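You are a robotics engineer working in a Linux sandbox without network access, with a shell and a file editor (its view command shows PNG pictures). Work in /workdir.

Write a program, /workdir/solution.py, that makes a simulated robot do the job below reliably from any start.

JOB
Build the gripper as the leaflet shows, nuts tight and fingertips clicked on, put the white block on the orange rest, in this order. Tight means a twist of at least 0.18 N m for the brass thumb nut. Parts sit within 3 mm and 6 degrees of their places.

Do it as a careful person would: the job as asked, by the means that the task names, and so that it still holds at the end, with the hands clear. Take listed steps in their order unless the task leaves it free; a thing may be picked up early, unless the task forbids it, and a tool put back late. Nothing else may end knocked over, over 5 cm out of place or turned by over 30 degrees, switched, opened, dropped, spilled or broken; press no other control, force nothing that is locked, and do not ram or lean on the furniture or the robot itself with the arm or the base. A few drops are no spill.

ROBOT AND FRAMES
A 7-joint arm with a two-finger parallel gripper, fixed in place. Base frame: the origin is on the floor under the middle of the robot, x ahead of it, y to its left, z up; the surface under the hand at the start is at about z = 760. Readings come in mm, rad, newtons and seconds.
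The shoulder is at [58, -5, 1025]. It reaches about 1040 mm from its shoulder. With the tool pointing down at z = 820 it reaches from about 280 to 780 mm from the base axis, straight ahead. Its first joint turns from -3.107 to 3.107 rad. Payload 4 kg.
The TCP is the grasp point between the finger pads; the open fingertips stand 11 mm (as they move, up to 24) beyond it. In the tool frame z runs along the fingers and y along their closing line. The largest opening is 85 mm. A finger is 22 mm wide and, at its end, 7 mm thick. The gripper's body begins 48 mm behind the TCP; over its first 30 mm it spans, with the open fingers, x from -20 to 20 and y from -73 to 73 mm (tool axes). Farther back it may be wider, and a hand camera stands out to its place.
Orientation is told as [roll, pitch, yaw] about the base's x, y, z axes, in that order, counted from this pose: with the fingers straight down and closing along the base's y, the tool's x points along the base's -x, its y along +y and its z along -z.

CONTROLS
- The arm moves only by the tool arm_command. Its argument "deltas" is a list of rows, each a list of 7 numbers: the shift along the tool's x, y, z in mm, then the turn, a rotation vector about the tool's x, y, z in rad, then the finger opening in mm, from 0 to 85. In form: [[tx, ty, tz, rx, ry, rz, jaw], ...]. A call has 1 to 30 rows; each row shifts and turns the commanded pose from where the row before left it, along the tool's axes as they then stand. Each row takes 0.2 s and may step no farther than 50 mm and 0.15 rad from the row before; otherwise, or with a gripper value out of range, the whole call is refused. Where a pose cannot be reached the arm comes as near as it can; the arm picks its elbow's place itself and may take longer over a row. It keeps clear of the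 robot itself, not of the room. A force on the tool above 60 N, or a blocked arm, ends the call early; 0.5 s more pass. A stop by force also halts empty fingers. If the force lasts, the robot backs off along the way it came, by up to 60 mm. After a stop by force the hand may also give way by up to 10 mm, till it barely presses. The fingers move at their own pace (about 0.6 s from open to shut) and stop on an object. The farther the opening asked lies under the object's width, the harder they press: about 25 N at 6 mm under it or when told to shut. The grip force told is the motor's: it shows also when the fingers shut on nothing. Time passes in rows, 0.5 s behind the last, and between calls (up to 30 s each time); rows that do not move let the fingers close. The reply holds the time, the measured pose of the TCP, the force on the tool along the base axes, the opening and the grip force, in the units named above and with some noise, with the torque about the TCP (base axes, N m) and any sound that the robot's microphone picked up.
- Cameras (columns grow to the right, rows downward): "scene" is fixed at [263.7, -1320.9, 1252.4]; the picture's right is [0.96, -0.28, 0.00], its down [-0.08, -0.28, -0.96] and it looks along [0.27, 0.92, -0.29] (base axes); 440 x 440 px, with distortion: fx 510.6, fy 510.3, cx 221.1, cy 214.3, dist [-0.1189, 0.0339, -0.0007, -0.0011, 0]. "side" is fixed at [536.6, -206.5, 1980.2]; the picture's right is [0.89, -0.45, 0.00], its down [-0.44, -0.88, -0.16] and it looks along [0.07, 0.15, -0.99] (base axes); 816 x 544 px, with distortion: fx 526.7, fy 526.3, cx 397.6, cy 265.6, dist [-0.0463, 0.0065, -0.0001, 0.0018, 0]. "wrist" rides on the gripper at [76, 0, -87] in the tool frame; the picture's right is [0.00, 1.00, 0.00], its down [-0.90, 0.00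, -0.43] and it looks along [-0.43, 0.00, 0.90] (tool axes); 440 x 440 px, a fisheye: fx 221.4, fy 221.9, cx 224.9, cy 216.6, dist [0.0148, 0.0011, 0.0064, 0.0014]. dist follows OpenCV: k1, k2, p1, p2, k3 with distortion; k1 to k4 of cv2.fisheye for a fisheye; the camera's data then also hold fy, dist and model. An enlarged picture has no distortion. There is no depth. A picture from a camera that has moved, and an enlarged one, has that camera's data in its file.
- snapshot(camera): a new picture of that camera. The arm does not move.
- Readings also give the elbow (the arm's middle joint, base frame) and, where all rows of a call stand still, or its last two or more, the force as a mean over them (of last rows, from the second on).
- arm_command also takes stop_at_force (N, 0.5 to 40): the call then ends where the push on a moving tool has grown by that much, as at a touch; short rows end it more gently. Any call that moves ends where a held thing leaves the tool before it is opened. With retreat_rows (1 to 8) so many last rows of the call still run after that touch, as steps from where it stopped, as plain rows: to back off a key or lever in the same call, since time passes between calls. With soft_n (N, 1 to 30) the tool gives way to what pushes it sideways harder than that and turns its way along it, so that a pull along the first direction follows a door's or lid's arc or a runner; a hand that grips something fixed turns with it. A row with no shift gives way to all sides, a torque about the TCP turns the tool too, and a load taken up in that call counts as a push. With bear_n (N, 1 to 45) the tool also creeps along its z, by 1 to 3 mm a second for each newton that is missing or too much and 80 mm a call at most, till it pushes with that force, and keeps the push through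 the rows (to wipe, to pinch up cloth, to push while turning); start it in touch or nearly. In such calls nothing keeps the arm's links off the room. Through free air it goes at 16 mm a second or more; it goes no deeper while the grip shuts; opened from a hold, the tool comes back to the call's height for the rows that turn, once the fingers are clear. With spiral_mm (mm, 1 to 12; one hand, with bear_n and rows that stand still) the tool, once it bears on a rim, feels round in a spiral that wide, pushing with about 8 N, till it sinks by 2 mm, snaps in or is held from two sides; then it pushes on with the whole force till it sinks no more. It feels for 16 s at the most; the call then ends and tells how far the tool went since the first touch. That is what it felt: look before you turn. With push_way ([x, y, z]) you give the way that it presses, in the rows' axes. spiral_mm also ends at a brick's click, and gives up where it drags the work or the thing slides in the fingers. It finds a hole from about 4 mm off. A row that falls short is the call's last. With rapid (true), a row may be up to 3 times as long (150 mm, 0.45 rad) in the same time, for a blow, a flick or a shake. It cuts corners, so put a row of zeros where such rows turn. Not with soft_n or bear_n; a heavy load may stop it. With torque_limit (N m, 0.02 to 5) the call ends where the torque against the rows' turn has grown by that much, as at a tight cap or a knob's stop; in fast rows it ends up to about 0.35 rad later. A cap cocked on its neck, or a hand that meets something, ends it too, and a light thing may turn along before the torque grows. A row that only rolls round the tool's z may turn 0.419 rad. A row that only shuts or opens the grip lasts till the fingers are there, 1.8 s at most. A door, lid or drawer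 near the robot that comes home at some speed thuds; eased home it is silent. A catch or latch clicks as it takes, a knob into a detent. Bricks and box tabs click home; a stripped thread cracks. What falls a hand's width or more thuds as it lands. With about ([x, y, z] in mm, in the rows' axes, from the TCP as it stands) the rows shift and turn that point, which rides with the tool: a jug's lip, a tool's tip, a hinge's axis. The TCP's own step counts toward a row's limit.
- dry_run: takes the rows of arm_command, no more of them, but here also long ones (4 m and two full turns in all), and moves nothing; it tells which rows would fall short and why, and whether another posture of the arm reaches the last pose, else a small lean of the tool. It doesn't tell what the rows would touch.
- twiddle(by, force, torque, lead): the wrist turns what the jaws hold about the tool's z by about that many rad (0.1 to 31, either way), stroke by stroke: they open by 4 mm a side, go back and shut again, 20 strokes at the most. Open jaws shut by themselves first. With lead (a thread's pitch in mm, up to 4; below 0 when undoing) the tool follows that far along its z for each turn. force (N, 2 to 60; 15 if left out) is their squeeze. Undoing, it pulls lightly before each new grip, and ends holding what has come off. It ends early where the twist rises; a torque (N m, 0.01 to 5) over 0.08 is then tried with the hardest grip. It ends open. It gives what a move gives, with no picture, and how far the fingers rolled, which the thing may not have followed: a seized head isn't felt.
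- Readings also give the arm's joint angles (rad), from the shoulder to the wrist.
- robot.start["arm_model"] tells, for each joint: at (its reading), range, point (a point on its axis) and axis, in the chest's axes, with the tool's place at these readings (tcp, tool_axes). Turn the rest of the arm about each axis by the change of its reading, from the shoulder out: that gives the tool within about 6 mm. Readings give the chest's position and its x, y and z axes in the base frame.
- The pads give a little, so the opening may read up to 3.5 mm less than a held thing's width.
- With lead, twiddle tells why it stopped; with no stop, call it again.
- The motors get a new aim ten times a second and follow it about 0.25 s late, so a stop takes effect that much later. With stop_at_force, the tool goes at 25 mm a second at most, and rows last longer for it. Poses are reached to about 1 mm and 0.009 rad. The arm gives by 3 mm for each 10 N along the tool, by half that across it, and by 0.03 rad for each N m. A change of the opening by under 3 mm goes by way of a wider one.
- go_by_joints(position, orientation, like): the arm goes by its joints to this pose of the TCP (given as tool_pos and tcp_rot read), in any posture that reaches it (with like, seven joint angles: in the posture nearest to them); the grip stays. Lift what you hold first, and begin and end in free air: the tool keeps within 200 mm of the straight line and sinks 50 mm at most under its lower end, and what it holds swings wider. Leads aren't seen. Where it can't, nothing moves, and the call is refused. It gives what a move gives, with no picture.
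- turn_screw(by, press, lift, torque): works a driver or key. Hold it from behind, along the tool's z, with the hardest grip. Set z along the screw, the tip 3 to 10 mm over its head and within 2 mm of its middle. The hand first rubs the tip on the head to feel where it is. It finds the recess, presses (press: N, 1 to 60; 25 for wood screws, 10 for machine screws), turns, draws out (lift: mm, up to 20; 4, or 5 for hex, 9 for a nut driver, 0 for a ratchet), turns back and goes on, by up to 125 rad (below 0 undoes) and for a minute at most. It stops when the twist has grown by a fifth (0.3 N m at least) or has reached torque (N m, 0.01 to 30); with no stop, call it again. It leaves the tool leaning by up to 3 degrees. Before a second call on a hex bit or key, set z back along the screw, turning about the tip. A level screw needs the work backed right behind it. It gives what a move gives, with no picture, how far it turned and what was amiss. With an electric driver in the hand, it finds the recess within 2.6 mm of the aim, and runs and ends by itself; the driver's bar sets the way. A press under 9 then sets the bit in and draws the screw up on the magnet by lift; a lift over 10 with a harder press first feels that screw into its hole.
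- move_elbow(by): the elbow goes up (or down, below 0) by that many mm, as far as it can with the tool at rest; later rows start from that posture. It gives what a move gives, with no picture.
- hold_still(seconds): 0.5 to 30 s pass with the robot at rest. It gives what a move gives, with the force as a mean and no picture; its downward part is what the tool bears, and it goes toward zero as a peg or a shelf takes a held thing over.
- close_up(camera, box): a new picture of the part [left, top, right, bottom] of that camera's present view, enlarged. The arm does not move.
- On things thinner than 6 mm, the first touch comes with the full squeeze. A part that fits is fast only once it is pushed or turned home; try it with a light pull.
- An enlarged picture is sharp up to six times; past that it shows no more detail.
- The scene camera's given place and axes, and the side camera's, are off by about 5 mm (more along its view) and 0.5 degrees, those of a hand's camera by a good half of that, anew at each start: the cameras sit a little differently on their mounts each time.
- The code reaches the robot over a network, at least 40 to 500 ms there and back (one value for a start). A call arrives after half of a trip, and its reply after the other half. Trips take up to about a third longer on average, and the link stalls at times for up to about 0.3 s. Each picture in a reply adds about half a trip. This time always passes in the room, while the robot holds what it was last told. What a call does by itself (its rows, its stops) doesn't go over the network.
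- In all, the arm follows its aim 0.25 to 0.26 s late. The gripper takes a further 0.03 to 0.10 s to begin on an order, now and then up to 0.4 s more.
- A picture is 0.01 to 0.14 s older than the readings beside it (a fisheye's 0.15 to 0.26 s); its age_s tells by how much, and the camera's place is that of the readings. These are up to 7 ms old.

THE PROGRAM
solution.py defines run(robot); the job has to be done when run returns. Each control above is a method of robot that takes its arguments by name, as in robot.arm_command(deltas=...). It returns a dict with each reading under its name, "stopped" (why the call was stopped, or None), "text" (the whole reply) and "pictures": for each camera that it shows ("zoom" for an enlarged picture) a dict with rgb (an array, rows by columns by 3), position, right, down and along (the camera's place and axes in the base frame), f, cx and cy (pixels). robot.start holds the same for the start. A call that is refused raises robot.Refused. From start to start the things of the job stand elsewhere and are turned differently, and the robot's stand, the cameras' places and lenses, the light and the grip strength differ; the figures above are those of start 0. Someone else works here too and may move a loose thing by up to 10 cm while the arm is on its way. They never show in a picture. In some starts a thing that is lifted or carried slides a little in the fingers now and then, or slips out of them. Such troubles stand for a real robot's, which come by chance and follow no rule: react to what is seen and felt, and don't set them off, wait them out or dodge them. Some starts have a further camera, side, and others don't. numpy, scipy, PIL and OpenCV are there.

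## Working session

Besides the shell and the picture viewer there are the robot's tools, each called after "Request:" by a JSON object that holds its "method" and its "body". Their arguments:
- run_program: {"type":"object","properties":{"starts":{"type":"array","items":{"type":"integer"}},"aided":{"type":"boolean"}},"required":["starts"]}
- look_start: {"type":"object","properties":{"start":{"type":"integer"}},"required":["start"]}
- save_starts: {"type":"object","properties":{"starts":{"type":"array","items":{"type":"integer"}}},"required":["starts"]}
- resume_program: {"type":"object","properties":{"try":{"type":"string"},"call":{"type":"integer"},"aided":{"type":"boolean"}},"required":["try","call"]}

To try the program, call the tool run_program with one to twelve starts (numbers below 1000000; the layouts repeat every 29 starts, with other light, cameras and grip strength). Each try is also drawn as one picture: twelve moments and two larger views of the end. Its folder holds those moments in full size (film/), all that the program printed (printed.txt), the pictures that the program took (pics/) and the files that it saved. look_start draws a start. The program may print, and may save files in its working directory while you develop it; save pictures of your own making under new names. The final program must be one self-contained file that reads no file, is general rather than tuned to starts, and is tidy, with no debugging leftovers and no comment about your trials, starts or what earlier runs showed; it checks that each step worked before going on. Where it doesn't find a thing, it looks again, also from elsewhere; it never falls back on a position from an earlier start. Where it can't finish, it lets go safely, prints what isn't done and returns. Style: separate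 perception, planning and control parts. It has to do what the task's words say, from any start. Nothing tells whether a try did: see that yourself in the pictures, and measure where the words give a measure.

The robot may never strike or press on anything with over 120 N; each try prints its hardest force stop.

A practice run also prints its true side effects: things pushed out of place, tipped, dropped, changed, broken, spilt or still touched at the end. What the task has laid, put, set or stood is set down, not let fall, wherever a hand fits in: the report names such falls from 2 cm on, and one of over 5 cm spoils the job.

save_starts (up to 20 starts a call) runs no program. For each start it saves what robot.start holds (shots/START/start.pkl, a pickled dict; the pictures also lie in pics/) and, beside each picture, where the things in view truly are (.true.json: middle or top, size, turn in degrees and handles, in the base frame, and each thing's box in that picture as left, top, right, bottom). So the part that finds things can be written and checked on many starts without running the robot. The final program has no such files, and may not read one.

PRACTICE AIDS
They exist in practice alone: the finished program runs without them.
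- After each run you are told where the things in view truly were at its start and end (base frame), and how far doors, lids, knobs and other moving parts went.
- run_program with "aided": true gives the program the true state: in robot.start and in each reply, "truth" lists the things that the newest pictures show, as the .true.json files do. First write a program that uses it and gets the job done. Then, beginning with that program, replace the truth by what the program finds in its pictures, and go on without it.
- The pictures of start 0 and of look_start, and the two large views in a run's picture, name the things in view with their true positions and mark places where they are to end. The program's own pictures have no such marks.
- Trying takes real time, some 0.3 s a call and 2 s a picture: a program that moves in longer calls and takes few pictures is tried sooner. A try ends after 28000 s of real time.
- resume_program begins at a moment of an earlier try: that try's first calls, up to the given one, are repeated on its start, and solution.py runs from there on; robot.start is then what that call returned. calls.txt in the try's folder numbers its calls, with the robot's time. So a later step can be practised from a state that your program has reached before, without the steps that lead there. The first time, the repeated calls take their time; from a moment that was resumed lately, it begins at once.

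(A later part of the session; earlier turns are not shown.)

```bash
cd /workdir; cat src/s80_build* src/s85_job* src/s90_run*
```

```text
class Load(namedtuple("Load", "kind in_tool width opening")):
    """A part in the hand: its pose in the tool's frame, its width there, and how far the fingers open to let it go."""

    @property
    def grip(self):
        return Grip(inverse(self.in_tool), self.width, 0.0)


class Handler:
    """Takes parts up, lowers them onto their places and lets them go."""

    APPROACH = 30.0

    def __init__(self, scout):
        self.scout, self.pilot, self.arm, self.bench = scout, scout.pilot, scout.arm, scout.bench
        self.load, self.failed_tools = None, []

    def planner(self, but=None):
        slack = 0.0 if self.load is None else 1.0
        return Planner(self.arm.reach, self.bench.ground, self.bench.things(but), self.failed_tools, slack)

    def held_pose(self):
        return self.arm.pose @ self.load.in_tool

    def tool_for(self, goal):
        return goal @ inverse(self.load.in_tool)

    def height_over(self, goal):
        return self.arm.pose[2, 3] - self.tool_for(goal)[2, 3]

    def check_hold(self):
        if not self.arm.is_gripping:
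            raise Setback("it slipped out of the fingers")

    def withdraw(self):
        self.arm.move([shifted(self.arm.aim, self.APPROACH * way_out(self.arm.aim))], step=10)

    def close_on(self, part, carry):
        """Grips a part where it lies."""
        arm, grip = self.arm, carry.grip
        tool, arm.jaw = carry.start.frame @ grip.tool, carry.start.opening
        self.pilot.go(shifted(tool, self.APPROACH * way_out(tool)))
        tool = self.scout.confirm(part) @ tool
        if arm.follow([shifted(tool, self.APPROACH * way_out(tool)), tool], step=2.5, stop_at_force=4):
            arm.set_jaw(max(grip.width - part.kind.squeeze, 1.0))
            if arm.is_gripping and -4 < arm.width - grip.width < 1.5:
                miss = apply(inverse(arm.pose), tool[:3, 3]) * (1, 0, 1)
                self.load = Load(part.kind, pose(miss) @ inverse(grip.tool), grip.width, carry.end.opening)
                return
            arm.set_jaw(max(carry.start.opening, arm.width + 4))
        self.failed_tools.append(tool)
        self.withdraw()
        raise Setback("the fingers did not get a good hold of it")

    def take(self, part, carry):
        self.close_on(part, carry)
        self.arm.move([shifted(self.arm.aim, 4 * Z)], step=2)
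        self.arm.move([shifted(self.arm.aim, self.APPROACH * Z)], step=10)
        self.check_hold()

    def hover(self, goal, height):
        """Brings the held part over a goal, and looks how it sits in the hand."""
        self.pilot.go(shifted(self.tool_for(goal), height * Z), self.load)
        self.check_hold()
        self.load = self.scout.in_hand(self.load)

    def let_go(self):
        self.arm.set_jaw(self.load.opening)
        self.load = None
        self.withdraw()

    def lay_down(self, goal):
        self.hover(goal, 20)
        tool = self.tool_for(goal)
        if self.arm.follow([shifted(tool, 20 * Z), shifted(tool, 8 * Z)], step=4, stop_at_force=3):
            self.arm.follow([shifted(tool, -5 * Z)], step=1.0, stop_at_force=2.5)
        laid = Sighting(self.load.kind, self.held_pose(), 1.0, 1e3)
        self.let_go()
        self.bench.note_glimpses([laid])

    def put_aside(self):
        """Lays the held part on a mat, whichever way up that can be done."""
        kind, planner = self.load.kind, self.planner()
        for postures in (upright_postures(kind), side_postures(kind), [(DOWN @ self.load.in_tool[:3, :3], 0.0)]):
            station = planner.put_down(kind, self.load.grip,
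                                       *planner.resting_places(kind, self.arm.aim[:3, 3], postures, spots=4))
            if station:
                self.load = self.load._replace(opening=station.opening)
                return self.lay_down(station.frame)
        raise Setback("there is no place to put it down")

    def set_down_here(self):
        """Lowers the held part onto whatever is under it, and lets it go."""
        depth = self.arm.aim[2, 3] - self.bench.ground.table_z
        self.arm.follow([shifted(self.arm.aim, -depth * Z)], step=3, stop_at_force=3)
        self.let_go()

    def steer_to(self, tool):
        """Goes to a pose, and trims away what the readings show to be left of the way."""
        arm = self.arm
        if arm.follow([tool], step=3, pause=1, stop_at_force=5):
            for _ in range(3):
                miss = (tool[:3, 3] - arm.pose[:3, 3]) * (1, 1, 0)
                if length(miss) < 0.45:
                    break
                arm.move([shifted(arm.aim, 0.8 * miss)], pause=1)

    def slide_down(self, goal):
        """Lowers the held part, giving way to its guides, till it bears. Tells how far over the goal that is."""
        arm = self.arm
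        for _ in range(6):
            arm.follow([shifted(arm.aim, -Z * (self.height_over(goal) + 1.8))], step=1.2, stop_at_force=5)
            stuck_at = self.height_over(goal)
            if stuck_at < 1.0:
                break
            for _ in range(4):
                force = arm.mean_force()
                arm.move([shifted(arm.aim, force * (0.15, 0.15, 0) - Z * np.clip(0.3 * (7 - force[2]), -1, 1.5))])
                if self.height_over(goal) < max(stuck_at - 1.5, 1.0):
                    break
            else:
                break
        return self.height_over(goal)

    def insert(self, goal, travel):
        """Slides the held part down its guides to the goal; after a first try, well into them will do."""
        arm, kind = self.arm, self.load.kind
        arm.heard = ""
        for tries, offset in enumerate([(0, 0), (0, 0)] + circle(0, 0, 1.1)[::6]):
            self.hover(goal, travel + 14)
            station = self.planner().put_down(kind, self.load.grip, goal[None])
            if station is None:
                raise Setback("it has shifted too far in the fingers")
            self.load = self.load._replace(opening=station.opening)
            self.steer_to(shifted(self.tool_for(goal), np.r_[offset, travel + 1.5]))
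            self.slide_down(goal)
            self.check_hold()
            self.load = self.scout.in_hand(self.load)
            height = np.clip((self.held_pose() - goal)[2, 3], -3, max(1.8, min(0.4 * travel, 4.0) * (tries > 0)))
            if "snap" in arm.heard or misfit(kind, self.held_pose(), shifted(goal, height * Z)) < 0.7:
                return
            arm.move([shifted(arm.aim, Z * (self.tool_for(goal)[2, 3] + travel + 14 - arm.aim[2, 3]))], step=4)
        raise Setback("it does not go onto its place")

    def click_on(self, goal):
        """Presses a fingertip that stands on its tab home, harder and harder till it snaps."""
        arm, tool = self.arm, self.tool_for(goal)
        for depth in (2, 4, 7, 10):
            if "snap" not in arm.heard:
                arm.move([shifted(arm.aim, Z * (tool[2, 3] - depth - arm.aim[2, 3]))], step=1.0)
        if "snap" not in arm.heard:
            arm.move([shifted(tool, 25 * Z)], step=3)
            raise Setback("it did not click")
        arm.move([shifted(arm.aim, Z * (arm.pose[2, 3] - arm.aim[2, 3]))], step=3, pause=1)

    def nudge(self, shift):
        """Moves a held part a little way along the level, as far as it goes easily."""
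        self.arm.follow([shifted(self.arm.aim, shift * (1, 1, 0))], step=0.5, pause=1, stop_at_force=4)

    def tighten(self, nut, seat):
        """Runs down a nut that stands on its stud, and tightens it. Tells whether it came tight."""
        arm, width = self.arm, NUT.pinches[0].width
        tool = pose(np.r_[seat[:2, 3], nut[2, 3] + 4.5 + tip_reach(width)],
                    turn(Z * arm.reach.easy_yaw(seat[:3, 3])) @ DOWN)
        arm.jaw, is_tight = width + 10, False
        self.pilot.go(shifted(tool, 25 * Z))
        if arm.follow([tool], step=2.5, stop_at_force=4):
            for _ in range(4):
                if not is_tight and arm.pose[2, 3] - tip_reach(width) > seat[2, 3] + 3.5:
                    is_tight = arm.twiddle()
        self.withdraw()
        return is_tight


class Builder:
    """Works through the steps of the leaflet, and checks each one before the next."""

    def __init__(self, robot):
        self.arm, self.bench = Arm(robot), Bench()
        self.pilot = Pilot(self.arm, self.bench)
        self.scout = Scout(self.pilot)
        self.handler = Handler(self.scout)
        self.moves, self.upset_at, self.flaws = 0, None, []

    def prepare(self):
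        self.persist("finding the jig", self.scout.find_jig, 2)
        self.persist("looking over the parts", self.scout.survey, 3)

    def build(self):
        for step in STEPS[len(self.bench.seated):]:
            self.complete(step)

    def complete(self, step):
        self.moves, self.handler.failed_tools = 0, []
        part = self.persist(f"fitting the {step.kind.name}", partial(self.place, step), 12)
        if step.kind is NUT:
            part = self.persist("tightening the thumb nut", partial(self.tighten, step), 4)
        elif step.kind is FINGERTIP:
            part = self.persist("centring the fingertip", partial(self.centre, step, part), 3)
        self.bench.seated.append(part)

    def persist(self, work, attempt, tries):
        """Repeats an attempt until it ends without a setback."""
        for _ in range(tries):
            try:
                self.tidy_up()
                return attempt()
            except Setback as setback:
                print(f"Setback in {work}: {setback}.")
        raise Setback(f"{work} did not work out")

    def tidy_up(self):
        """After a setback: lays aside what is still held, and looks again where things may have moved."""
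        handler = self.handler
        if handler.load and self.arm.is_gripping:
            handler.put_aside()
        elif handler.load:
            self.upset_at, handler.load = middle_of(handler.load.kind, handler.held_pose()), None
            handler.withdraw()
        if self.upset_at is not None:
            place, self.upset_at = self.upset_at, None
            self.scout.glimpse([self.scout.overview(place)])
            if self.bench.is_over_jig(place, 60):
                self.scout.search_jig(STEPS[len(self.bench.seated)])

    def take(self, part, carry):
        self.upset_at = middle_of(part.kind, part.frame)
        self.bench.forget(part)
        self.handler.take(part, carry)
        self.upset_at = None

    def fetch(self, kind, seat):
        """Takes up a part so that it can go onto the seat; one that lies badly is first laid out on a mat."""
        for _ in range(5):
            part = self.scout.locate(kind)
            planner = self.handler.planner(but=part)
            carry = planner.to_seat(kind, part.frame, seat)
            detour = planner.to_mat(kind, part.frame) if carry is None or carry.cost > 2.2 + self.moves else None
            if detour and (carry is None or detour.cost < carry.cost + 0.5):
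                self.moves += 1
                self.take(part, detour)
                self.handler.lay_down(detour.end.frame)
            elif carry:
                self.take(part, carry)
                return carry.end.frame
            else:
                self.bench.forget(part)
                break
        raise Setback("it cannot be taken as it lies")

    def seat_for(self, step):
        """Where a part goes: a nut as far as its thread, a fingertip to its finger, which has some play."""
        bench = self.bench
        if step.kind is not FINGERTIP:
            return shifted(bench.jig @ step.seat, THREAD_LENGTH * (step.kind is NUT) * Z)
        kind = LEFT_FINGER if step.seat[1, 3] > 0 else RIGHT_FINGER
        number = [earlier.kind for earlier in STEPS].index(kind)
        bench.seated[number] = self.scout.inspect(kind, bench.jig @ STEPS[number].seat)
        return bench.seated[number].frame @ inverse(STEPS[number].seat) @ step.seat

    def place(self, step):
        """Brings a part to its seat, and returns its sighting there."""
        kind, handler = step.kind, self.handler
        seat = self.seat_for(step)
        goal = self.fetch(kind, seat)
        if kind is FINGERTIP:
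            handler.insert(shifted(goal, SNAP_TRAVEL * Z), step.travel - SNAP_TRAVEL)
            handler.click_on(goal)
            handler.nudge(middle_of(kind, self.bench.jig @ step.seat) - middle_of(kind, handler.held_pose()))
            handler.let_go()
            return Sighting(kind, seat, 0.0, 0.0)
        handler.insert(goal, step.travel - THREAD_LENGTH * (kind is NUT))
        handler.let_go()
        self.upset_at = middle_of(kind, seat)
        part = self.scout.inspect(kind, seat)
        if part.grade < 0.35 or misfit(kind, part.frame, seat) > 0.8:
            raise Setback("it does not sit right")
        self.upset_at = None
        return part

    def tighten(self, step):
        seat = self.bench.jig @ step.seat
        is_tight = self.handler.tighten(self.scout.inspect(NUT, seat).frame, seat)
        nut = self.scout.inspect(NUT, seat)
        if not is_tight or misfit(NUT, nut.frame, seat) > 0.8:
            raise Setback("it is not tight on the cover yet")
        return nut

    def centre(self, step, tip):
        """Checks a clicked fingertip, and shifts it with its finger if that stands askew in its play."""
        seat = self.bench.jig @ step.seat
        for nudges in range(3):
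            tip = self.scout.inspect(FINGERTIP, tip.frame)
            carry = self.handler.planner().to_seat(FINGERTIP, tip.frame, seat)
            if misfit(FINGERTIP, tip.frame, seat) < 0.6 or nudges == 2 or carry is None:
                break
            with suppress(Setback):
                self.handler.close_on(tip, carry)
                self.handler.nudge(middle_of(FINGERTIP, seat) - middle_of(FINGERTIP, tip.frame))
                self.handler.let_go()
        if tip.grade < 0.35 or misfit(FINGERTIP, tip.frame, seat) > 1:
            self.flaws.append("a fingertip has clicked but is not seen on its place")
        return tip

    def leave(self):
        """Lets go of what is still held, and lifts the hand clear."""
        handler = self.handler
        for action in (handler.put_aside, handler.set_down_here):
            with suppress(Setback):
                if handler.load and self.arm.is_gripping:
                    action()
        with suppress(Setback):
            self.arm.move([self.pilot.airspace().raised(self.arm.aim, self.bench.ground.table_z + 240)])

    def report(self):
        left = [f"the {step.kind.name} is not fitted" for step in STEPS[len(self.bench.seated):]] + self.flaws
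        return "Not done: " + "; ".join(left) + "." if left else "The gripper is built and the block is on its rest."


def run(robot):
    builder = Builder(robot)
    try:
        builder.prepare()
        builder.build()
    except Setback as setback:
        print(f"Stopped: {setback}.")
    builder.leave()
    print(builder.report())
```

```bash
cd /workdir; cat src/s50_reach* src/s55_grasp*; cat v/log.py
```

```text
# ======================================================================================
# Planning: reach and paths
# ======================================================================================

def yaw_of(tool):
    """The tool's turn about the vertical, with its lean taken out (0: closing along the base's y)."""
    return np.arctan2(-tool[..., 1, 0] - tool[..., 0, 1], tool[..., 1, 1] - tool[..., 0, 0])


def lean_of(tool):
    return np.arccos(np.clip(-tool[..., 2, 2], -1, 1))


class Reach:
    """What the arm can reach with its elbow straight up."""

    def __init__(self, start):
        self.shoulder = np.array(start["chest position"], float) + np.r_[start["arm_model"]["point"][0][:2], 0]

    def azimuth(self, point):
        return np.arctan2(point[..., 1] - self.shoulder[1], point[..., 0] - self.shoulder[0])

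    def distance(self, point):
        return length((point - self.shoulder)[:2])

    def easy_yaw(self, point):
        """The tool's yaw that leaves the last joint in the middle of its range."""
        return self.azimuth(point) + np.pi

    def _wrist(self, tool):
        return tool[..., :3, 3] - WRIST_LENGTH * tool[..., :3, 2] - self.shoulder

    def joints(self, tool):
        """Approximate joint angles for a tool pose, or for a stack of them."""
        wrist = self._wrist(tool)
        span, azimuth = np.linalg.norm(wrist, axis=-1), np.arctan2(wrist[..., 1], wrist[..., 0])
        elbow = np.arccos(np.clip((span ** 2 - UPPER_ARM ** 2 - FOREARM ** 2) / (2 * UPPER_ARM * FOREARM), -1, 1))
        upper = (np.arccos(wrist[..., 2] / span)
                 - np.arctan2(FOREARM * np.sin(elbow), UPPER_ARM + FOREARM * np.cos(elbow)))
        left = unit(np.cross(Z, wrist))
        forearm = np.cross(left, Z) * np.sin(upper + elbow)[..., None] + Z * np.cos(upper + elbow)[..., None]
        hinge = np.cross(forearm, tool[..., :3, 2]) + 0.02 * left
        side = np.where(dot(hinge, left) < 0, -1, 1)
        hinge = hinge * side[..., None]
        return np.stack([azimuth, upper, 0 * span, elbow,
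                         np.arctan2(dot(hinge, np.cross(left, forearm)), dot(hinge, left)),
                         side * np.arccos(np.clip(dot(forearm, tool[..., :3, 2]), -1, 1)),
                         np.arctan2(dot(hinge, tool[..., :3, 0]), -dot(hinge, tool[..., :3, 1]))], axis=-1)

    def tool(self, joints):
        """The tool's pose for given joint angles."""
        frame = pose(self.shoulder)
        chain = ((Z, 0), (Y, UPPER_ARM), (-Z, 0), (Y, FOREARM), (-Z, 0), (Y, WRIST_LENGTH), (-Z, 0))
        for angle, (axis, link) in zip(joints, chain):
            frame = frame @ pose(rotation=turn(axis * angle)) @ pose(Z * link)
        return frame @ flat_pose(0, 0, 0, np.pi)

    def strain(self, tool):
        """0 for an easy pose, growing toward the joints' ends, infinite beyond them. Takes stacks of poses."""
        wrist, joints = self._wrist(tool), np.abs(self.joints(tool))
        span = np.linalg.norm(wrist, axis=-1)
        margins = np.stack([(728 - span) / 25, (span - 250) / 30, (1.98 - joints[..., 5]) / 0.15,
                            (2.92 - joints[..., 6]) / 0.5, (np.hypot(wrist[..., 0], wrist[..., 1]) - 150) / 50])
        cost = np.sum(np.clip(1 - margins, 0, 1) ** 2, axis=0) + np.clip(1 - joints[..., 5] / 0.35, 0, 1)
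        return np.where(margins.min(0) < 0, np.inf, cost)

    def sweep(self, joints, goal):
        """The tool's poses on the way to a goal when all joints turn evenly."""
        return np.array([self.tool(between) for between in np.linspace(joints, self.joints(goal), 25)])

    def viewpoints(self, target, seen_at, yaw):
        """Tool poses that have the target at a place in the tool's frame, the easiest and nearest to yaw first."""
        azimuth = self.azimuth(target)
        leans = [turn(turn(Z * azimuth) @ Y * lean * DEG) for lean in range(-50, 31, 5)]
        rotations = np.array([lean @ turn(Z * (yaw + spin * DEG)) @ DOWN
                              for lean in leans for spin in range(0, 360, 15)])
        tools = np.tile(np.eye(4), (len(rotations), 1, 1))
        tools[:, :3, :3], tools[:, :3, 3] = rotations, target - rotations @ np.asarray(seen_at, float)
        cost = self.strain(tools) + 2.5 * lean_of(tools) + 0.4 * np.abs(wrap(yaw_of(tools) - yaw))
        return [tools[index] for index in np.argsort(cost) if np.isfinite(cost[index])]


class Airspace:
    """How high the hand has to fly over the bench."""

    CELL, CELLS = 10.0, 260

    def __init__(self, reach, table_z, things):
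        self.reach = reach
        heights = np.full((self.CELLS, self.CELLS), table_z + 55, np.float32)
        for solid, frame in things:
            points = apply(frame, solid.skin)
            np.maximum.at(heights, self._cells(points), points[:, 2])
        self.heights = cv2.dilate(heights, np.ones((5, 5), np.uint8))

    def _cells(self, points):
        cells = np.clip(points[..., :2] / self.CELL + self.CELLS / 2, 0, self.CELLS - 1).astype(int)
        return cells[..., 0], cells[..., 1]

    def headroom(self, tools, body):
        """The least height of points that ride with the tool over what is below them, at any of the tool's poses."""
        points = body @ np.swapaxes(tools[..., :3, :3], -1, -2) + tools[..., None, :3, 3]
        return float(np.min(points[..., 2] - self.heights[self._cells(points)]))

    def raised(self, tool, height):
        """The tool lifted to a height at least, and drawn in or leant where the arm is too short for that."""
        tool = shifted(tool, Z * max(0.0, height - tool[2, 3]))
        outward = unit((tool[:3, 3] - self.reach.shoulder) * (1, 1, 0))
        way = -1 if self.reach.distance(tool[:3, 3] - WRIST_LENGTH * tool[:3, 2]) > 450 else 1
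        for _ in range(20):
            if np.isfinite(self.reach.strain(tool)):
                break
            tool = shifted(tool, 4 * way * outward)
        return tool

    def route(self, start, joints, goal, body):
        """The poses over the start and over the goal between which the arm can swing freely."""
        for height in np.arange(min(start[2, 3], goal[2, 3]), 1250, 12):
            first, last = self.raised(start, height), self.raised(goal, height)
            posture = joints + self.reach.joints(first) - self.reach.joints(start)
            if self.headroom(np.concatenate([[first, last], self.reach.sweep(posture, last)]), body) > 14:
                break
        return first, last


# ======================================================================================
# Planning: grasps
# ======================================================================================

# The tool's pose in a part's frame, the part's width between the pads, and how poor a hold it is.
Grip = namedtuple("Grip", "tool width cost")
# One end of a carry: where the part is, and how wide the hand opens there.
Station = namedtuple("Station", "cost frame opening")
Carry = namedtuple("Carry", "cost grip start end")
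PICK_GAPS, RELEASE_GAPS = (5.5, 3.5, 2.2), (3.5, 2.2)


def shortfall(value, least, wanted):
    """0 at or above what is wanted, 1 at the least that will do, infinite below that."""
    return np.where(value < least, np.inf, np.clip((wanted - value) / (wanted - least), 0, 1) ** 2)


def box_distances(points, boxes):
    """For each box, how near the points come to it (below 0: inside)."""
    if not len(points):
        return np.full(len(boxes), np.inf)
    outside = np.maximum(boxes[:, 0] - points[:, None], points[:, None] - boxes[:, 1])
    return (np.linalg.norm(np.maximum(outside, 0), axis=2) + np.minimum(outside.max(2), 0)).min(0)


def box_lattice(boxes):
    shares = np.array(list(itertools.product(np.linspace(0, 1, 5), (0, 1), np.linspace(0, 1, 3))))
    return boxes[:, None, 0] + shares * (boxes[:, None, 1] - boxes[:, None, 0])


def way_out(tool):
    """The direction between the pads that points most nearly up."""
    return unit(Z - tool[2, 1] * tool[:3, 1])


@lru_cache(maxsize=None)
def grips_on(kind):
    """The ways to hold a part, as stacks: tool poses in its frame, widths, costs, and which are firm."""
    grips = []
    for pinch in kind.pinches:
        shares = (np.arange(12) + 0.5) / 6 - 1
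        patch = np.array([(u * pinch.half_x, 0, w * pinch.half_z) for u in shares for w in shares])
        full = min(1.0, 9 / pinch.half_x) * min(1.0, 4.5 / pinch.half_z)
        steepest = 135 if kind.topples and pinch.cost < 1 else 45
        for pitch, flip in itertools.product(np.arange(-steepest, steepest + 1, 7.5) * DEG, range(2 - kind.is_round)):
            rotation = turn(Y * pitch) @ turn(Z * np.pi * flip) @ DOWN
            on_pad = patch @ rotation
            sideways = np.arange(3, on_pad[:, 0].max() + 9, 3)
            offsets = np.array(list(itertools.product(np.r_[0, sideways, -sideways],
                                                      on_pad[:, 2].min() + np.arange(3, 24, 1.0))))
            covered = np.mean(np.clip(PAD_WIDTH / 2 - 0.5 - np.abs(on_pad[:, 0] - offsets[:, :1]), 0, 1)
                              * np.clip(offsets[:, 1:] - 0.5 - on_pad[:, 2], 0, 1), axis=1) / full
            for (across, depth), share in zip(offsets[covered > 0.3], covered[covered > 0.3]):
                tool = pinch.frame @ pose(rotation @ (across, 0, depth - tip_reach(pinch.width)), rotation)
                off_middle = abs(apply(inverse(tool), kind.solid.centre)[0])
                cost = (pinch.cost + 3 * max(0.0, 1 - share) ** 2 + 0.02 * abs(across) * (pinch.half_x < 20)
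                        + 0.008 * off_middle + 0.004 * depth)
                grips.append((tool, pinch.width, cost, pinch.cost < 0.5 and share > 0.5))
    return tuple(np.array(column) for column in zip(*grips))


def fits_in_hand(kind, grip):
    """Whether nothing but the pads touches the part."""
    room = box_distances(apply(inverse(grip.tool), kind.solid.skin), hand_boxes(grip.width + 1.6))
    return room[:4].min() > 0.25 and room[4:].min() > 1.5


def upright_postures(kind):
    """Rotations, with their costs, from which a part that is let go comes to lie upright."""
    rocks = [0.0] + [sign * kind.rights_itself for sign in (1, -1) if kind.rights_itself]
    return [(turn((Y if kind.is_round else X) * rock), 1.2 * abs(rock)) for rock in rocks]


def side_postures(kind):
    return [(turn((Y if kind.is_round else X) * sign * np.pi / 2), 0.0) for sign in (1, -1)]


class Planner:
    """Plans how to take a part up and set it down among the things that stand in the way."""

    def __init__(self, reach, ground, things, failed_tools=(), slack=0.0):
        """With slack, the hand may come that much nearer to things: for a part that is in the hand already."""
        self.reach, self.ground, self.failed_tools, self.slack = reach, ground, failed_tools, slack
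        self.points = np.vstack([apply(frame, solid.skin) for solid, frame in things])
        self.points = self.points[self.points[:, 2] > ground.table_z + 2.5]
        self.tree = cKDTree(self.points[:, :2])

    def crowding(self, tool, boxes, points):
        """0 where the hand has room enough, infinite where it would touch something."""
        lattice = apply(tool, box_lattice(boxes))
        gaps = (lattice[..., 2] - self.ground.height(lattice, 1.5)).min(1)
        cost = 0.6 * shortfall(gaps[:4].min(), 0.8 - self.slack, 2.2) + shortfall(gaps[4:].min(), 3 - self.slack, 12)
        if np.isfinite(cost):
            local = apply(inverse(tool), points[points[:, 2] > lattice[..., 2].min() - 4])
            room = box_distances(local[(local[:, 2] < -8) | (np.abs(local[:, 0]) < 16)], boxes)
            cost += shortfall(room[:4].min(), 0.7 - self.slack, 3.0) + shortfall(room[4:].min(), 2.5 - self.slack, 10)
        return float(cost)

    def station(self, kind, frame, grip, gaps):
        """The cost of the open hand's way to or from a part, with the best of the gaps a side between pad and part."""
        tool = frame @ grip.tool
        points = np.vstack([self.points[self.tree.query_ball_point(tool[:2, 3], 170)], apply(frame, kind.solid.skin)])
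        best = Station(np.inf, frame, WIDEST)
        for number, gap in enumerate(gaps):
            opening, cost = min(grip.width + 2 * gap, WIDEST), 0.0
            for height in (0, 6, 14, 28):
                boxes = hand_boxes(opening, grip.width if height == 0 else None)
                cost = max(cost, self.crowding(shifted(tool, height * way_out(tool)), boxes, points) + 0.15 * number)
                if cost >= best.cost:
                    break
            else:
                best = Station(cost, frame, opening)
            if best.cost < 0.15 * (number + 1) + 0.3:
                break
        return best

    def _bounds(self, frames, tools, widths, lean_cost):
        """For each grip and frame, the costs that are quick to tell: reach, lean and room under the pads."""
        bounds = np.full((len(tools), len(frames)), np.inf)
        for number, frame in enumerate(frames):
            chosen = np.flatnonzero(tools[:, :3, 2] @ frame[2, :3] < -np.cos(58 * DEG))
            placed, half = frame @ tools[chosen], widths[chosen, None] / 2 + 9
            corners = np.stack(np.broadcast_arrays(np.array([-11, 11, -11, 11]), half * [-1, -1, 1, 1],
                                                   tip_reach(widths[chosen, None])), axis=-1)
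            corners = corners @ placed[:, :3, :3].transpose(0, 2, 1) + placed[:, None, :3, 3]
            gap = (corners[..., 2] - self.ground.height(corners)).min(1)
            free = gap > 0.8 - self.slack
            placed = placed[free]
            cost = self.reach.strain(placed) + lean_cost * lean_of(placed)
            for failed in self.failed_tools:
                cost += 1.2 * ((np.linalg.norm(placed[:, :3, 3] - failed[:3, 3], axis=1) < 8)
                               & (np.abs(placed[:, :3, 1] @ failed[:3, 1]) > 0.9)
                               & (placed[:, :3, 2] @ failed[:3, 2] > 0.97))
            bounds[chosen[free], number] = cost
        return bounds

    def best_station(self, kind, frames, bounds, grip, gaps, limit):
        best = Station(limit, None, None)
        for number in np.argsort(bounds)[:8]:
            if bounds[number] >= best.cost:
                break
            station = self.station(kind, frames[number], grip, gaps)
            if station.cost + bounds[number] < best.cost:
                best = station._replace(cost=station.cost + bounds[number])
        return best if best.frame is not None else None

    def carry(self, kind, frame, goals, goal_costs, lean_cost, grip_costs=0.0, limit=9.0):
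        """The best way to bring a part to one of the goal frames, or None."""
        tools, widths, costs, _ = grips_on(kind)
        starts = kind.twin_frames(frame)
        at_start = self._bounds(starts, tools, widths, 0.6)
        costs = costs + grip_costs
        usable = np.flatnonzero(costs + at_start.min(1) < limit)
        tools, widths, costs, at_start = tools[usable], widths[usable], costs[usable], at_start[usable]
        at_end = self._bounds(goals, tools, widths, lean_cost) + goal_costs
        least = costs + at_start.min(1) + at_end.min(1)
        best = None
        for count, number in enumerate(np.argsort(least)):
            if least[number] + (0.1 + count / 400) * (best is not None) >= limit or count > 4000:
                break
            grip = Grip(tools[number], widths[number], costs[number])
            if not fits_in_hand(kind, grip):
                continue
            spare = limit - grip.cost
            start = self.best_station(kind, starts, at_start[number], grip, PICK_GAPS, spare - at_end[number].min())
            end = start and self.best_station(kind, goals, at_end[number], grip, RELEASE_GAPS, spare - start.cost)
            if end:
                limit = grip.cost + start.cost + end.cost
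                best = Carry(limit, grip, start, end)
        return best

    def free_spots(self, near, count):
        """A few places on the mats with much room round them, easy to reach and not far from a point."""
        grid = at_height(list(itertools.product(range(-60, 61, 15), range(-40, 41, 10))), MAT.high[2])
        spots = np.reshape([apply(frame, grid) for solid, frame in self.ground.slabs if solid is MAT], (-1, 3))
        room = np.minimum(self.tree.query(spots[:, :2])[0], 75)
        radius = np.linalg.norm((spots - self.reach.shoulder)[:, :2], axis=1)
        costs = ((75 - room) / 15 + np.maximum(np.abs(radius - 500) - 90, 0) / 50
                 + np.linalg.norm(spots - near, axis=1) / 700)
        chosen = []
        for number in np.argsort(costs):
            if len(chosen) < count and all(length(spots[number] - spot) > 60 for spot, _ in chosen):
                chosen.append((spots[number], costs[number] - costs.min()))
        return chosen

    def resting_places(self, kind, near, postures, spots=2):
        """Frames, with their costs, in which a part can be let go on a mat in one of the postures."""
        frames, costs = [], []
        for (spot, spot_cost), (posture, cost) in itertools.product(self.free_spots(near, spots), postures):
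            for yaw in np.arange(0, 360, 20) * DEG:
                rotation = turn(Z * yaw) @ posture
                corners = (kind.solid.corners - kind.solid.centre) @ rotation.T
                if self.tree.query(spot[:2] + corners[:, :2])[0].min() > 8:
                    frames.append(pose(spot - rotation @ kind.solid.centre - Z * corners[:, 2].min(), rotation))
                    costs.append(spot_cost + cost)
        return np.array(frames).reshape(-1, 4, 4), np.array(costs)

    def to_seat(self, kind, frame, seat):
        """The best carry straight to the seat, with a firm hold."""
        unfit = np.where(grips_on(kind)[3], 0.0, np.inf)
        return self.carry(kind, frame, kind.twin_frames(seat), 0.0, 4.0, unfit, limit=5.0)

    def to_mat(self, kind, frame):
        """The best carry to a place from where the part is easier to take."""
        for postures in [upright_postures(kind)] + ([side_postures(kind)] if frame[2, 2] < 0.55 else []):
            goals, costs = self.resting_places(kind, middle_of(kind, frame), postures)
            carry = len(goals) and self.carry(kind, frame, goals, costs, 0.8)
            if carry:
                return carry
        return None

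    def put_down(self, kind, grip, goals, costs=0.0):
        """The best of the goals for a part that is in the hand already, or None."""
        bounds = self._bounds(goals, grip.tool[None], np.array([grip.width]), 0.8)[0] + costs
        return self.best_station(kind, goals, bounds, grip, RELEASE_GAPS, np.inf)

# ---- dev wrapper: logging, checkpoints, resume
import builtins,traceback
LOG=open('log.txt','w'); np.set_printoptions(precision=1,suppress=True,linewidth=220,sign=' ')
def log(*a): LOG.write(' '.join(map(str,a))+'\n'); LOG.flush()
def print(*a): log('!!',*a); builtins.print(*a)
KN={k.name:k for k in KINDS}
TN={'servo':'gripper servo','gear arm with seven teeth':'gear arm','gear arm with six teeth':'gear arm','link':'finger link','left finger':'gripper finger','right finger':'gripper finger','spacer':'nylon spacer','cover':'gear cover','thumb nut':'brass thumb nut','fingertip':'fingertip','white block':'white block'}
G=dict(n=0,truth=[],views=0,b=None)
os.makedirs('vw',exist_ok=True)
def sh(k): return k.name.replace('gear arm with ','').replace(' teeth','')
def terr(kind,frame):
    c=[t for t in G['truth'] or [] if t['name']==TN[kind.name]]
    if not c: return ''
    t=min(c,key=lambda t:length(middle_of(kind,frame)-t['centre']))
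    return 'err%s tilt%s'%(middle_of(kind,frame)-t['centre'],t.get('tilt'))
def sg(s): return '%s g%.2f %s t%.0f %s'%(sh(s.kind),s.grade,middle_of(s.kind,s.frame).round(),angle_between(s.frame[:3,2],Z)/DEG,terr(s.kind,s.frame))
def diff(a,b,kind=None):
    p=kind.solid.centre if kind else np.zeros(3)
    return 'd%s r%s'%(a[:3,:3].T@(apply(b,p)-apply(a,p)),turn_vector(a[:3,:3].T@b[:3,:3])/DEG)
class Proxy:
    def __init__(s,r): s.r=r; s.start=r.start; s.Refused=r.Refused
    def __getattr__(s,name):
        f=getattr(s.r,name)
        def g(**k):
            G['n']+=1
            try: r=f(**k)
            except s.Refused as e:
                log('   #%d refused'%G['n'],name,e)
                if name=='go_by_joints':
                    a=G['b'].arm; log('     from',a.pose[:3,3],np.array(a.reading['tcp_rot'])/DEG,a.joints/DEG,'to',np.array(k['position']),np.array(k['orientation'])/DEG,np.array(k.get('like',0))/DEG)
                raise
            if isinstance(r,dict):
                if r.get('truth') and name=='close_up': G['truth']=r['truth']
                opts={a:b for a,b in k.items() if a not in('deltas','position','orientation','like','box','camera')}
                extra={a:b for a,b in r.items() if a not in STD and not a.startswith('stopped')}
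                if name!='close_up': G['last']=(name,k.get('deltas'))
                if name!='close_up' and (r.get('stopped') or extra or (opts and name!='hold_still' and 'stop_at_force' not in k)):
                    log('   #%d'%G['n'],name[:7],opts,'z%.1f'%r['tool_pos'][2],'F',np.array(r['contact_force']),'Tz %.2f'%r['torque'][2],'w%.1f g%.0f'%(r['width'],r['grip_force']),(r.get('stopped') or '').replace('the force on the tool changed by as much as was asked','FORCE')[:(24 if 'stop_at_force' in k else 300)],extra or '')
            return r
        return g
STD={'mean force',"joints allow a turn about the tool's z of",'stopped in row','clock','tool_pos','tcp_rot','contact_force','torque','width','grip_force','joint angles','elbow','chest position','chest axes','stopped','text','pictures','truth'}
def hook(obj,name,after):
    f=obj[name] if isinstance(obj,dict) else getattr(obj,name)
    def g(*a,**k):
        t0=time.process_time(); r=f(*a,**k); G['dt']=time.process_time()-t0; after(r,*a,**k); return r
    obj.__setitem__(name,g) if isinstance(obj,dict) else setattr(obj,name,g)
def _zoom(v,cam,*a,**k):
    G['views']+=1; v.n=G['views']; b=G['b']
    pickle.dump(dict(jpg=cv2.imencode('.png',v.rgb)[1],f=v.f,cx=v.middle[0],cy=v.middle[1],told=v.told,mount=cam.mount,tool=v.tool,width=cam.arm.width,truth=G['truth'],state=state(b),call=G['n']),open('vw/%d.pkl'%v.n,'wb'))
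def state(b):
    e=lambda l:[(s.kind.name,)+tuple(s[1:]) for s in l]
    return dict(jig=b.bench.jig,tz=b.bench.ground.table_z,slabs=[(None if s is MAT else s.high,f) for s,f in b.bench.ground.slabs],seated=e(b.bench.seated),glimpsed=e(b.bench.glimpsed),examined=e(b.bench.examined),load=b.handler.load and e([b.handler.load])[0],aim=b.arm.aim,jaw=b.arm.jaw,mount=b.scout.camera.mount,seats=b.scout.camera._seats[-60:],n=G['n'])
def restore(b,S):
    d=lambda l:[Sighting(KN[s[0]],*s[1:]) for s in l]
    B=b.bench; B.jig=S['jig']; B.ground.table_z=S['tz']; B.ground.slabs=[(MAT if h is None else slab_shape(2*h[0],2*h[1],h[2]),f) for h,f in S['slabs']]
    B.seated,B.glimpsed,B.examined=d(S['seated']),d(S['glimpsed']),d(S['examined']); b.arm.aim=S['aim']; b.arm.jaw=S['jaw']; b.scout.camera.mount=S['mount']; b.scout.camera._seats=S['seats']; G['n']=S['n']
hook(Camera,'zoom',_zoom)
AIM=open('aim.txt','w')
def _aim(r,a,*x,**k):
    e=inverse(a.aim)@a.pose; AIM.write('%d %s %s %s %s\n'%(G['n'],G['last'][0][:5],k or '',a.pose[:3,3]-a.aim[:3,3],turn_vector(e)/DEG)); AIM.flush()
for n_ in ('follow','swing_to','set_jaw'): hook(Arm,n_,_aim)
g_=globals()
hook(g_,'calibrate',lambda r,v,*a,**k:log('cal',r[1][:3,3],'%.2f'%(heading(r[1][:3,0])/DEG),r[0][:3,3],[round(float(support([x],JIG,r[1])),2) for x in v]))
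hook(g_,'identify',lambda r,v,*a,**k:log('  id v%d'%v[0].n,sg(r),'%.0fs'%G['dt']))
hook(g_,'find_in_hand',lambda r,v,k,e:log('  hand v%d g%.2f'%(v.n,r.grade),'d',v.tool[:3,:3].T@(middle_of(k,r.frame)-middle_of(k,e)),'r',v.tool[:3,:3].T@turn_vector(r.frame[:3,:3]@e[:3,:3].T)/DEG,terr(k,r.frame),'aim',diff(G['b'].arm.aim,v.tool)))
hook(Scout,'survey',lambda r,s,*a,**k:log('survey v%d'%G['views'],'; '.join('%s %.2f'%(sh(x.kind),x.grade) for x in s.bench.glimpsed+s.bench.examined),[2*c[0].high for c in s.bench.cartons()]))
hook(Scout,'confirm',lambda r,s,p:log('  confirm v%d'%G['views'],diff(p.frame,r@p.frame,p.kind),terr(p.kind,r@p.frame)))
hook(Scout,'inspect',lambda r,s,k,seat:log('  inspect v%d g%.2f'%(G['views']-1,r.grade),diff(seat,r.frame,k),terr(k,r.frame)))
def _cy(cy): return 'None' if not cy else '%.1f(g%.1f s%.1f e%.1f) w%.0f o%.0f/%.0f lean %.0f/%.0f %.0fs'%(cy.cost,cy.grip.cost,cy.start.cost,cy.end.cost,cy.grip.width,cy.start.opening,cy.end.opening,lean_of(cy.start.frame@cy.grip.tool)/DEG,lean_of(cy.end.frame@cy.grip.tool)/DEG,G['dt'])
hook(Planner,'to_seat',lambda r,*a:log('  to_seat',_cy(r)))
hook(Planner,'to_mat',lambda r,*a:log('  to_mat',_cy(r)))
hook(Handler,'take',lambda r,b,p,c:log('  took w%.1f g%.0f'%(b.arm.width,b.arm.reading['grip_force'])))
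_complete=Builder.complete
def complete(b,step):
    k=len(b.bench.seated); S=state(b); S['start']=G['start']; S['pos']=b.arm.reading['tool_pos']; S['clock']=b.arm.reading['clock']
    pickle.dump(S,open('state%d.pkl'%k,'wb')); log('STEP',k,sh(step.kind),'call',G['n'],'clock %.0f real %.0f cpu %.0f'%(b.arm.reading['clock'],time.time()-G['t0'],time.process_time()))
    if k>=G.get('stop',99): raise Setback('dev stop')
    return _complete(b,step)
Builder.complete=complete
hook(Handler,'slide_down',lambda r,h,goal:log('  slide',h.arm.pose[:3,3]-h.tool_for(goal)[:3,3],'F',np.array(h.arm.reading['contact_force'])))
hook(Handler,'steer_to',lambda r,h,t:log('  steer',h.arm.pose[:3,3]-t[:3,3]))
hook(Handler,'click_on',lambda r,h,g:log('  clicked',h.arm.pose[:3,3]-h.tool_for(g)[:3,3]))
hook(g_,'misfit',lambda r,*a:r>0.5 and log('  misfit %.2f'%r))
hook(Handler,'nudge',lambda r,h,s:log('  nudge',s,'F',np.array(h.arm.reading['contact_force'])))
if os.path.exists('/workdir/v/NONUT'):
    Builder.tighten=lambda b,step:b.scout.inspect(NUT,b.bench.jig@step.seat)
_init,_prepare,_run=Builder.__init__,Builder.prepare,run
def init(b,robot): _init(b,robot); G['b']=b
def prepare(b): restore(b,G['S']) if 'S' in G else _prepare(b)
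Builder.__init__,Builder.prepare=init,prepare
def run(robot):
    G['t0']=time.time(); P=Proxy(robot)
    if robot.start.get('clock',99)>5:
        f=open('/workdir/v/resume.txt').read().split(); G['S']=pickle.load(open('/workdir/runs/%s/state%s.pkl'%tuple(f[:2]),'rb')); log('resume',f)
        if len(f)>2: G['stop']=int(f[2])
        P.start=dict(G['S']['start'],**{k:v for k,v in robot.start.items() if k!='pictures'})
        if 'tool_pos' not in robot.start: P.start.update(robot.hold_still(seconds=0.5)); P.start['pictures']=G['S']['start']['pictures']
    G['start']={k:v for k,v in P.start.items() if k!='truth'}; G['start']['pictures']={'wrist':P.start['pictures']['wrist']}
    try: _run(P)
    except Exception: log(traceback.format_exc()); raise
    log('END call',G['n'],'clock %.0f real %.0f cpu %.0f'%(G['b'].arm.reading['clock'],time.time()-G['t0'],time.process_time()))
```

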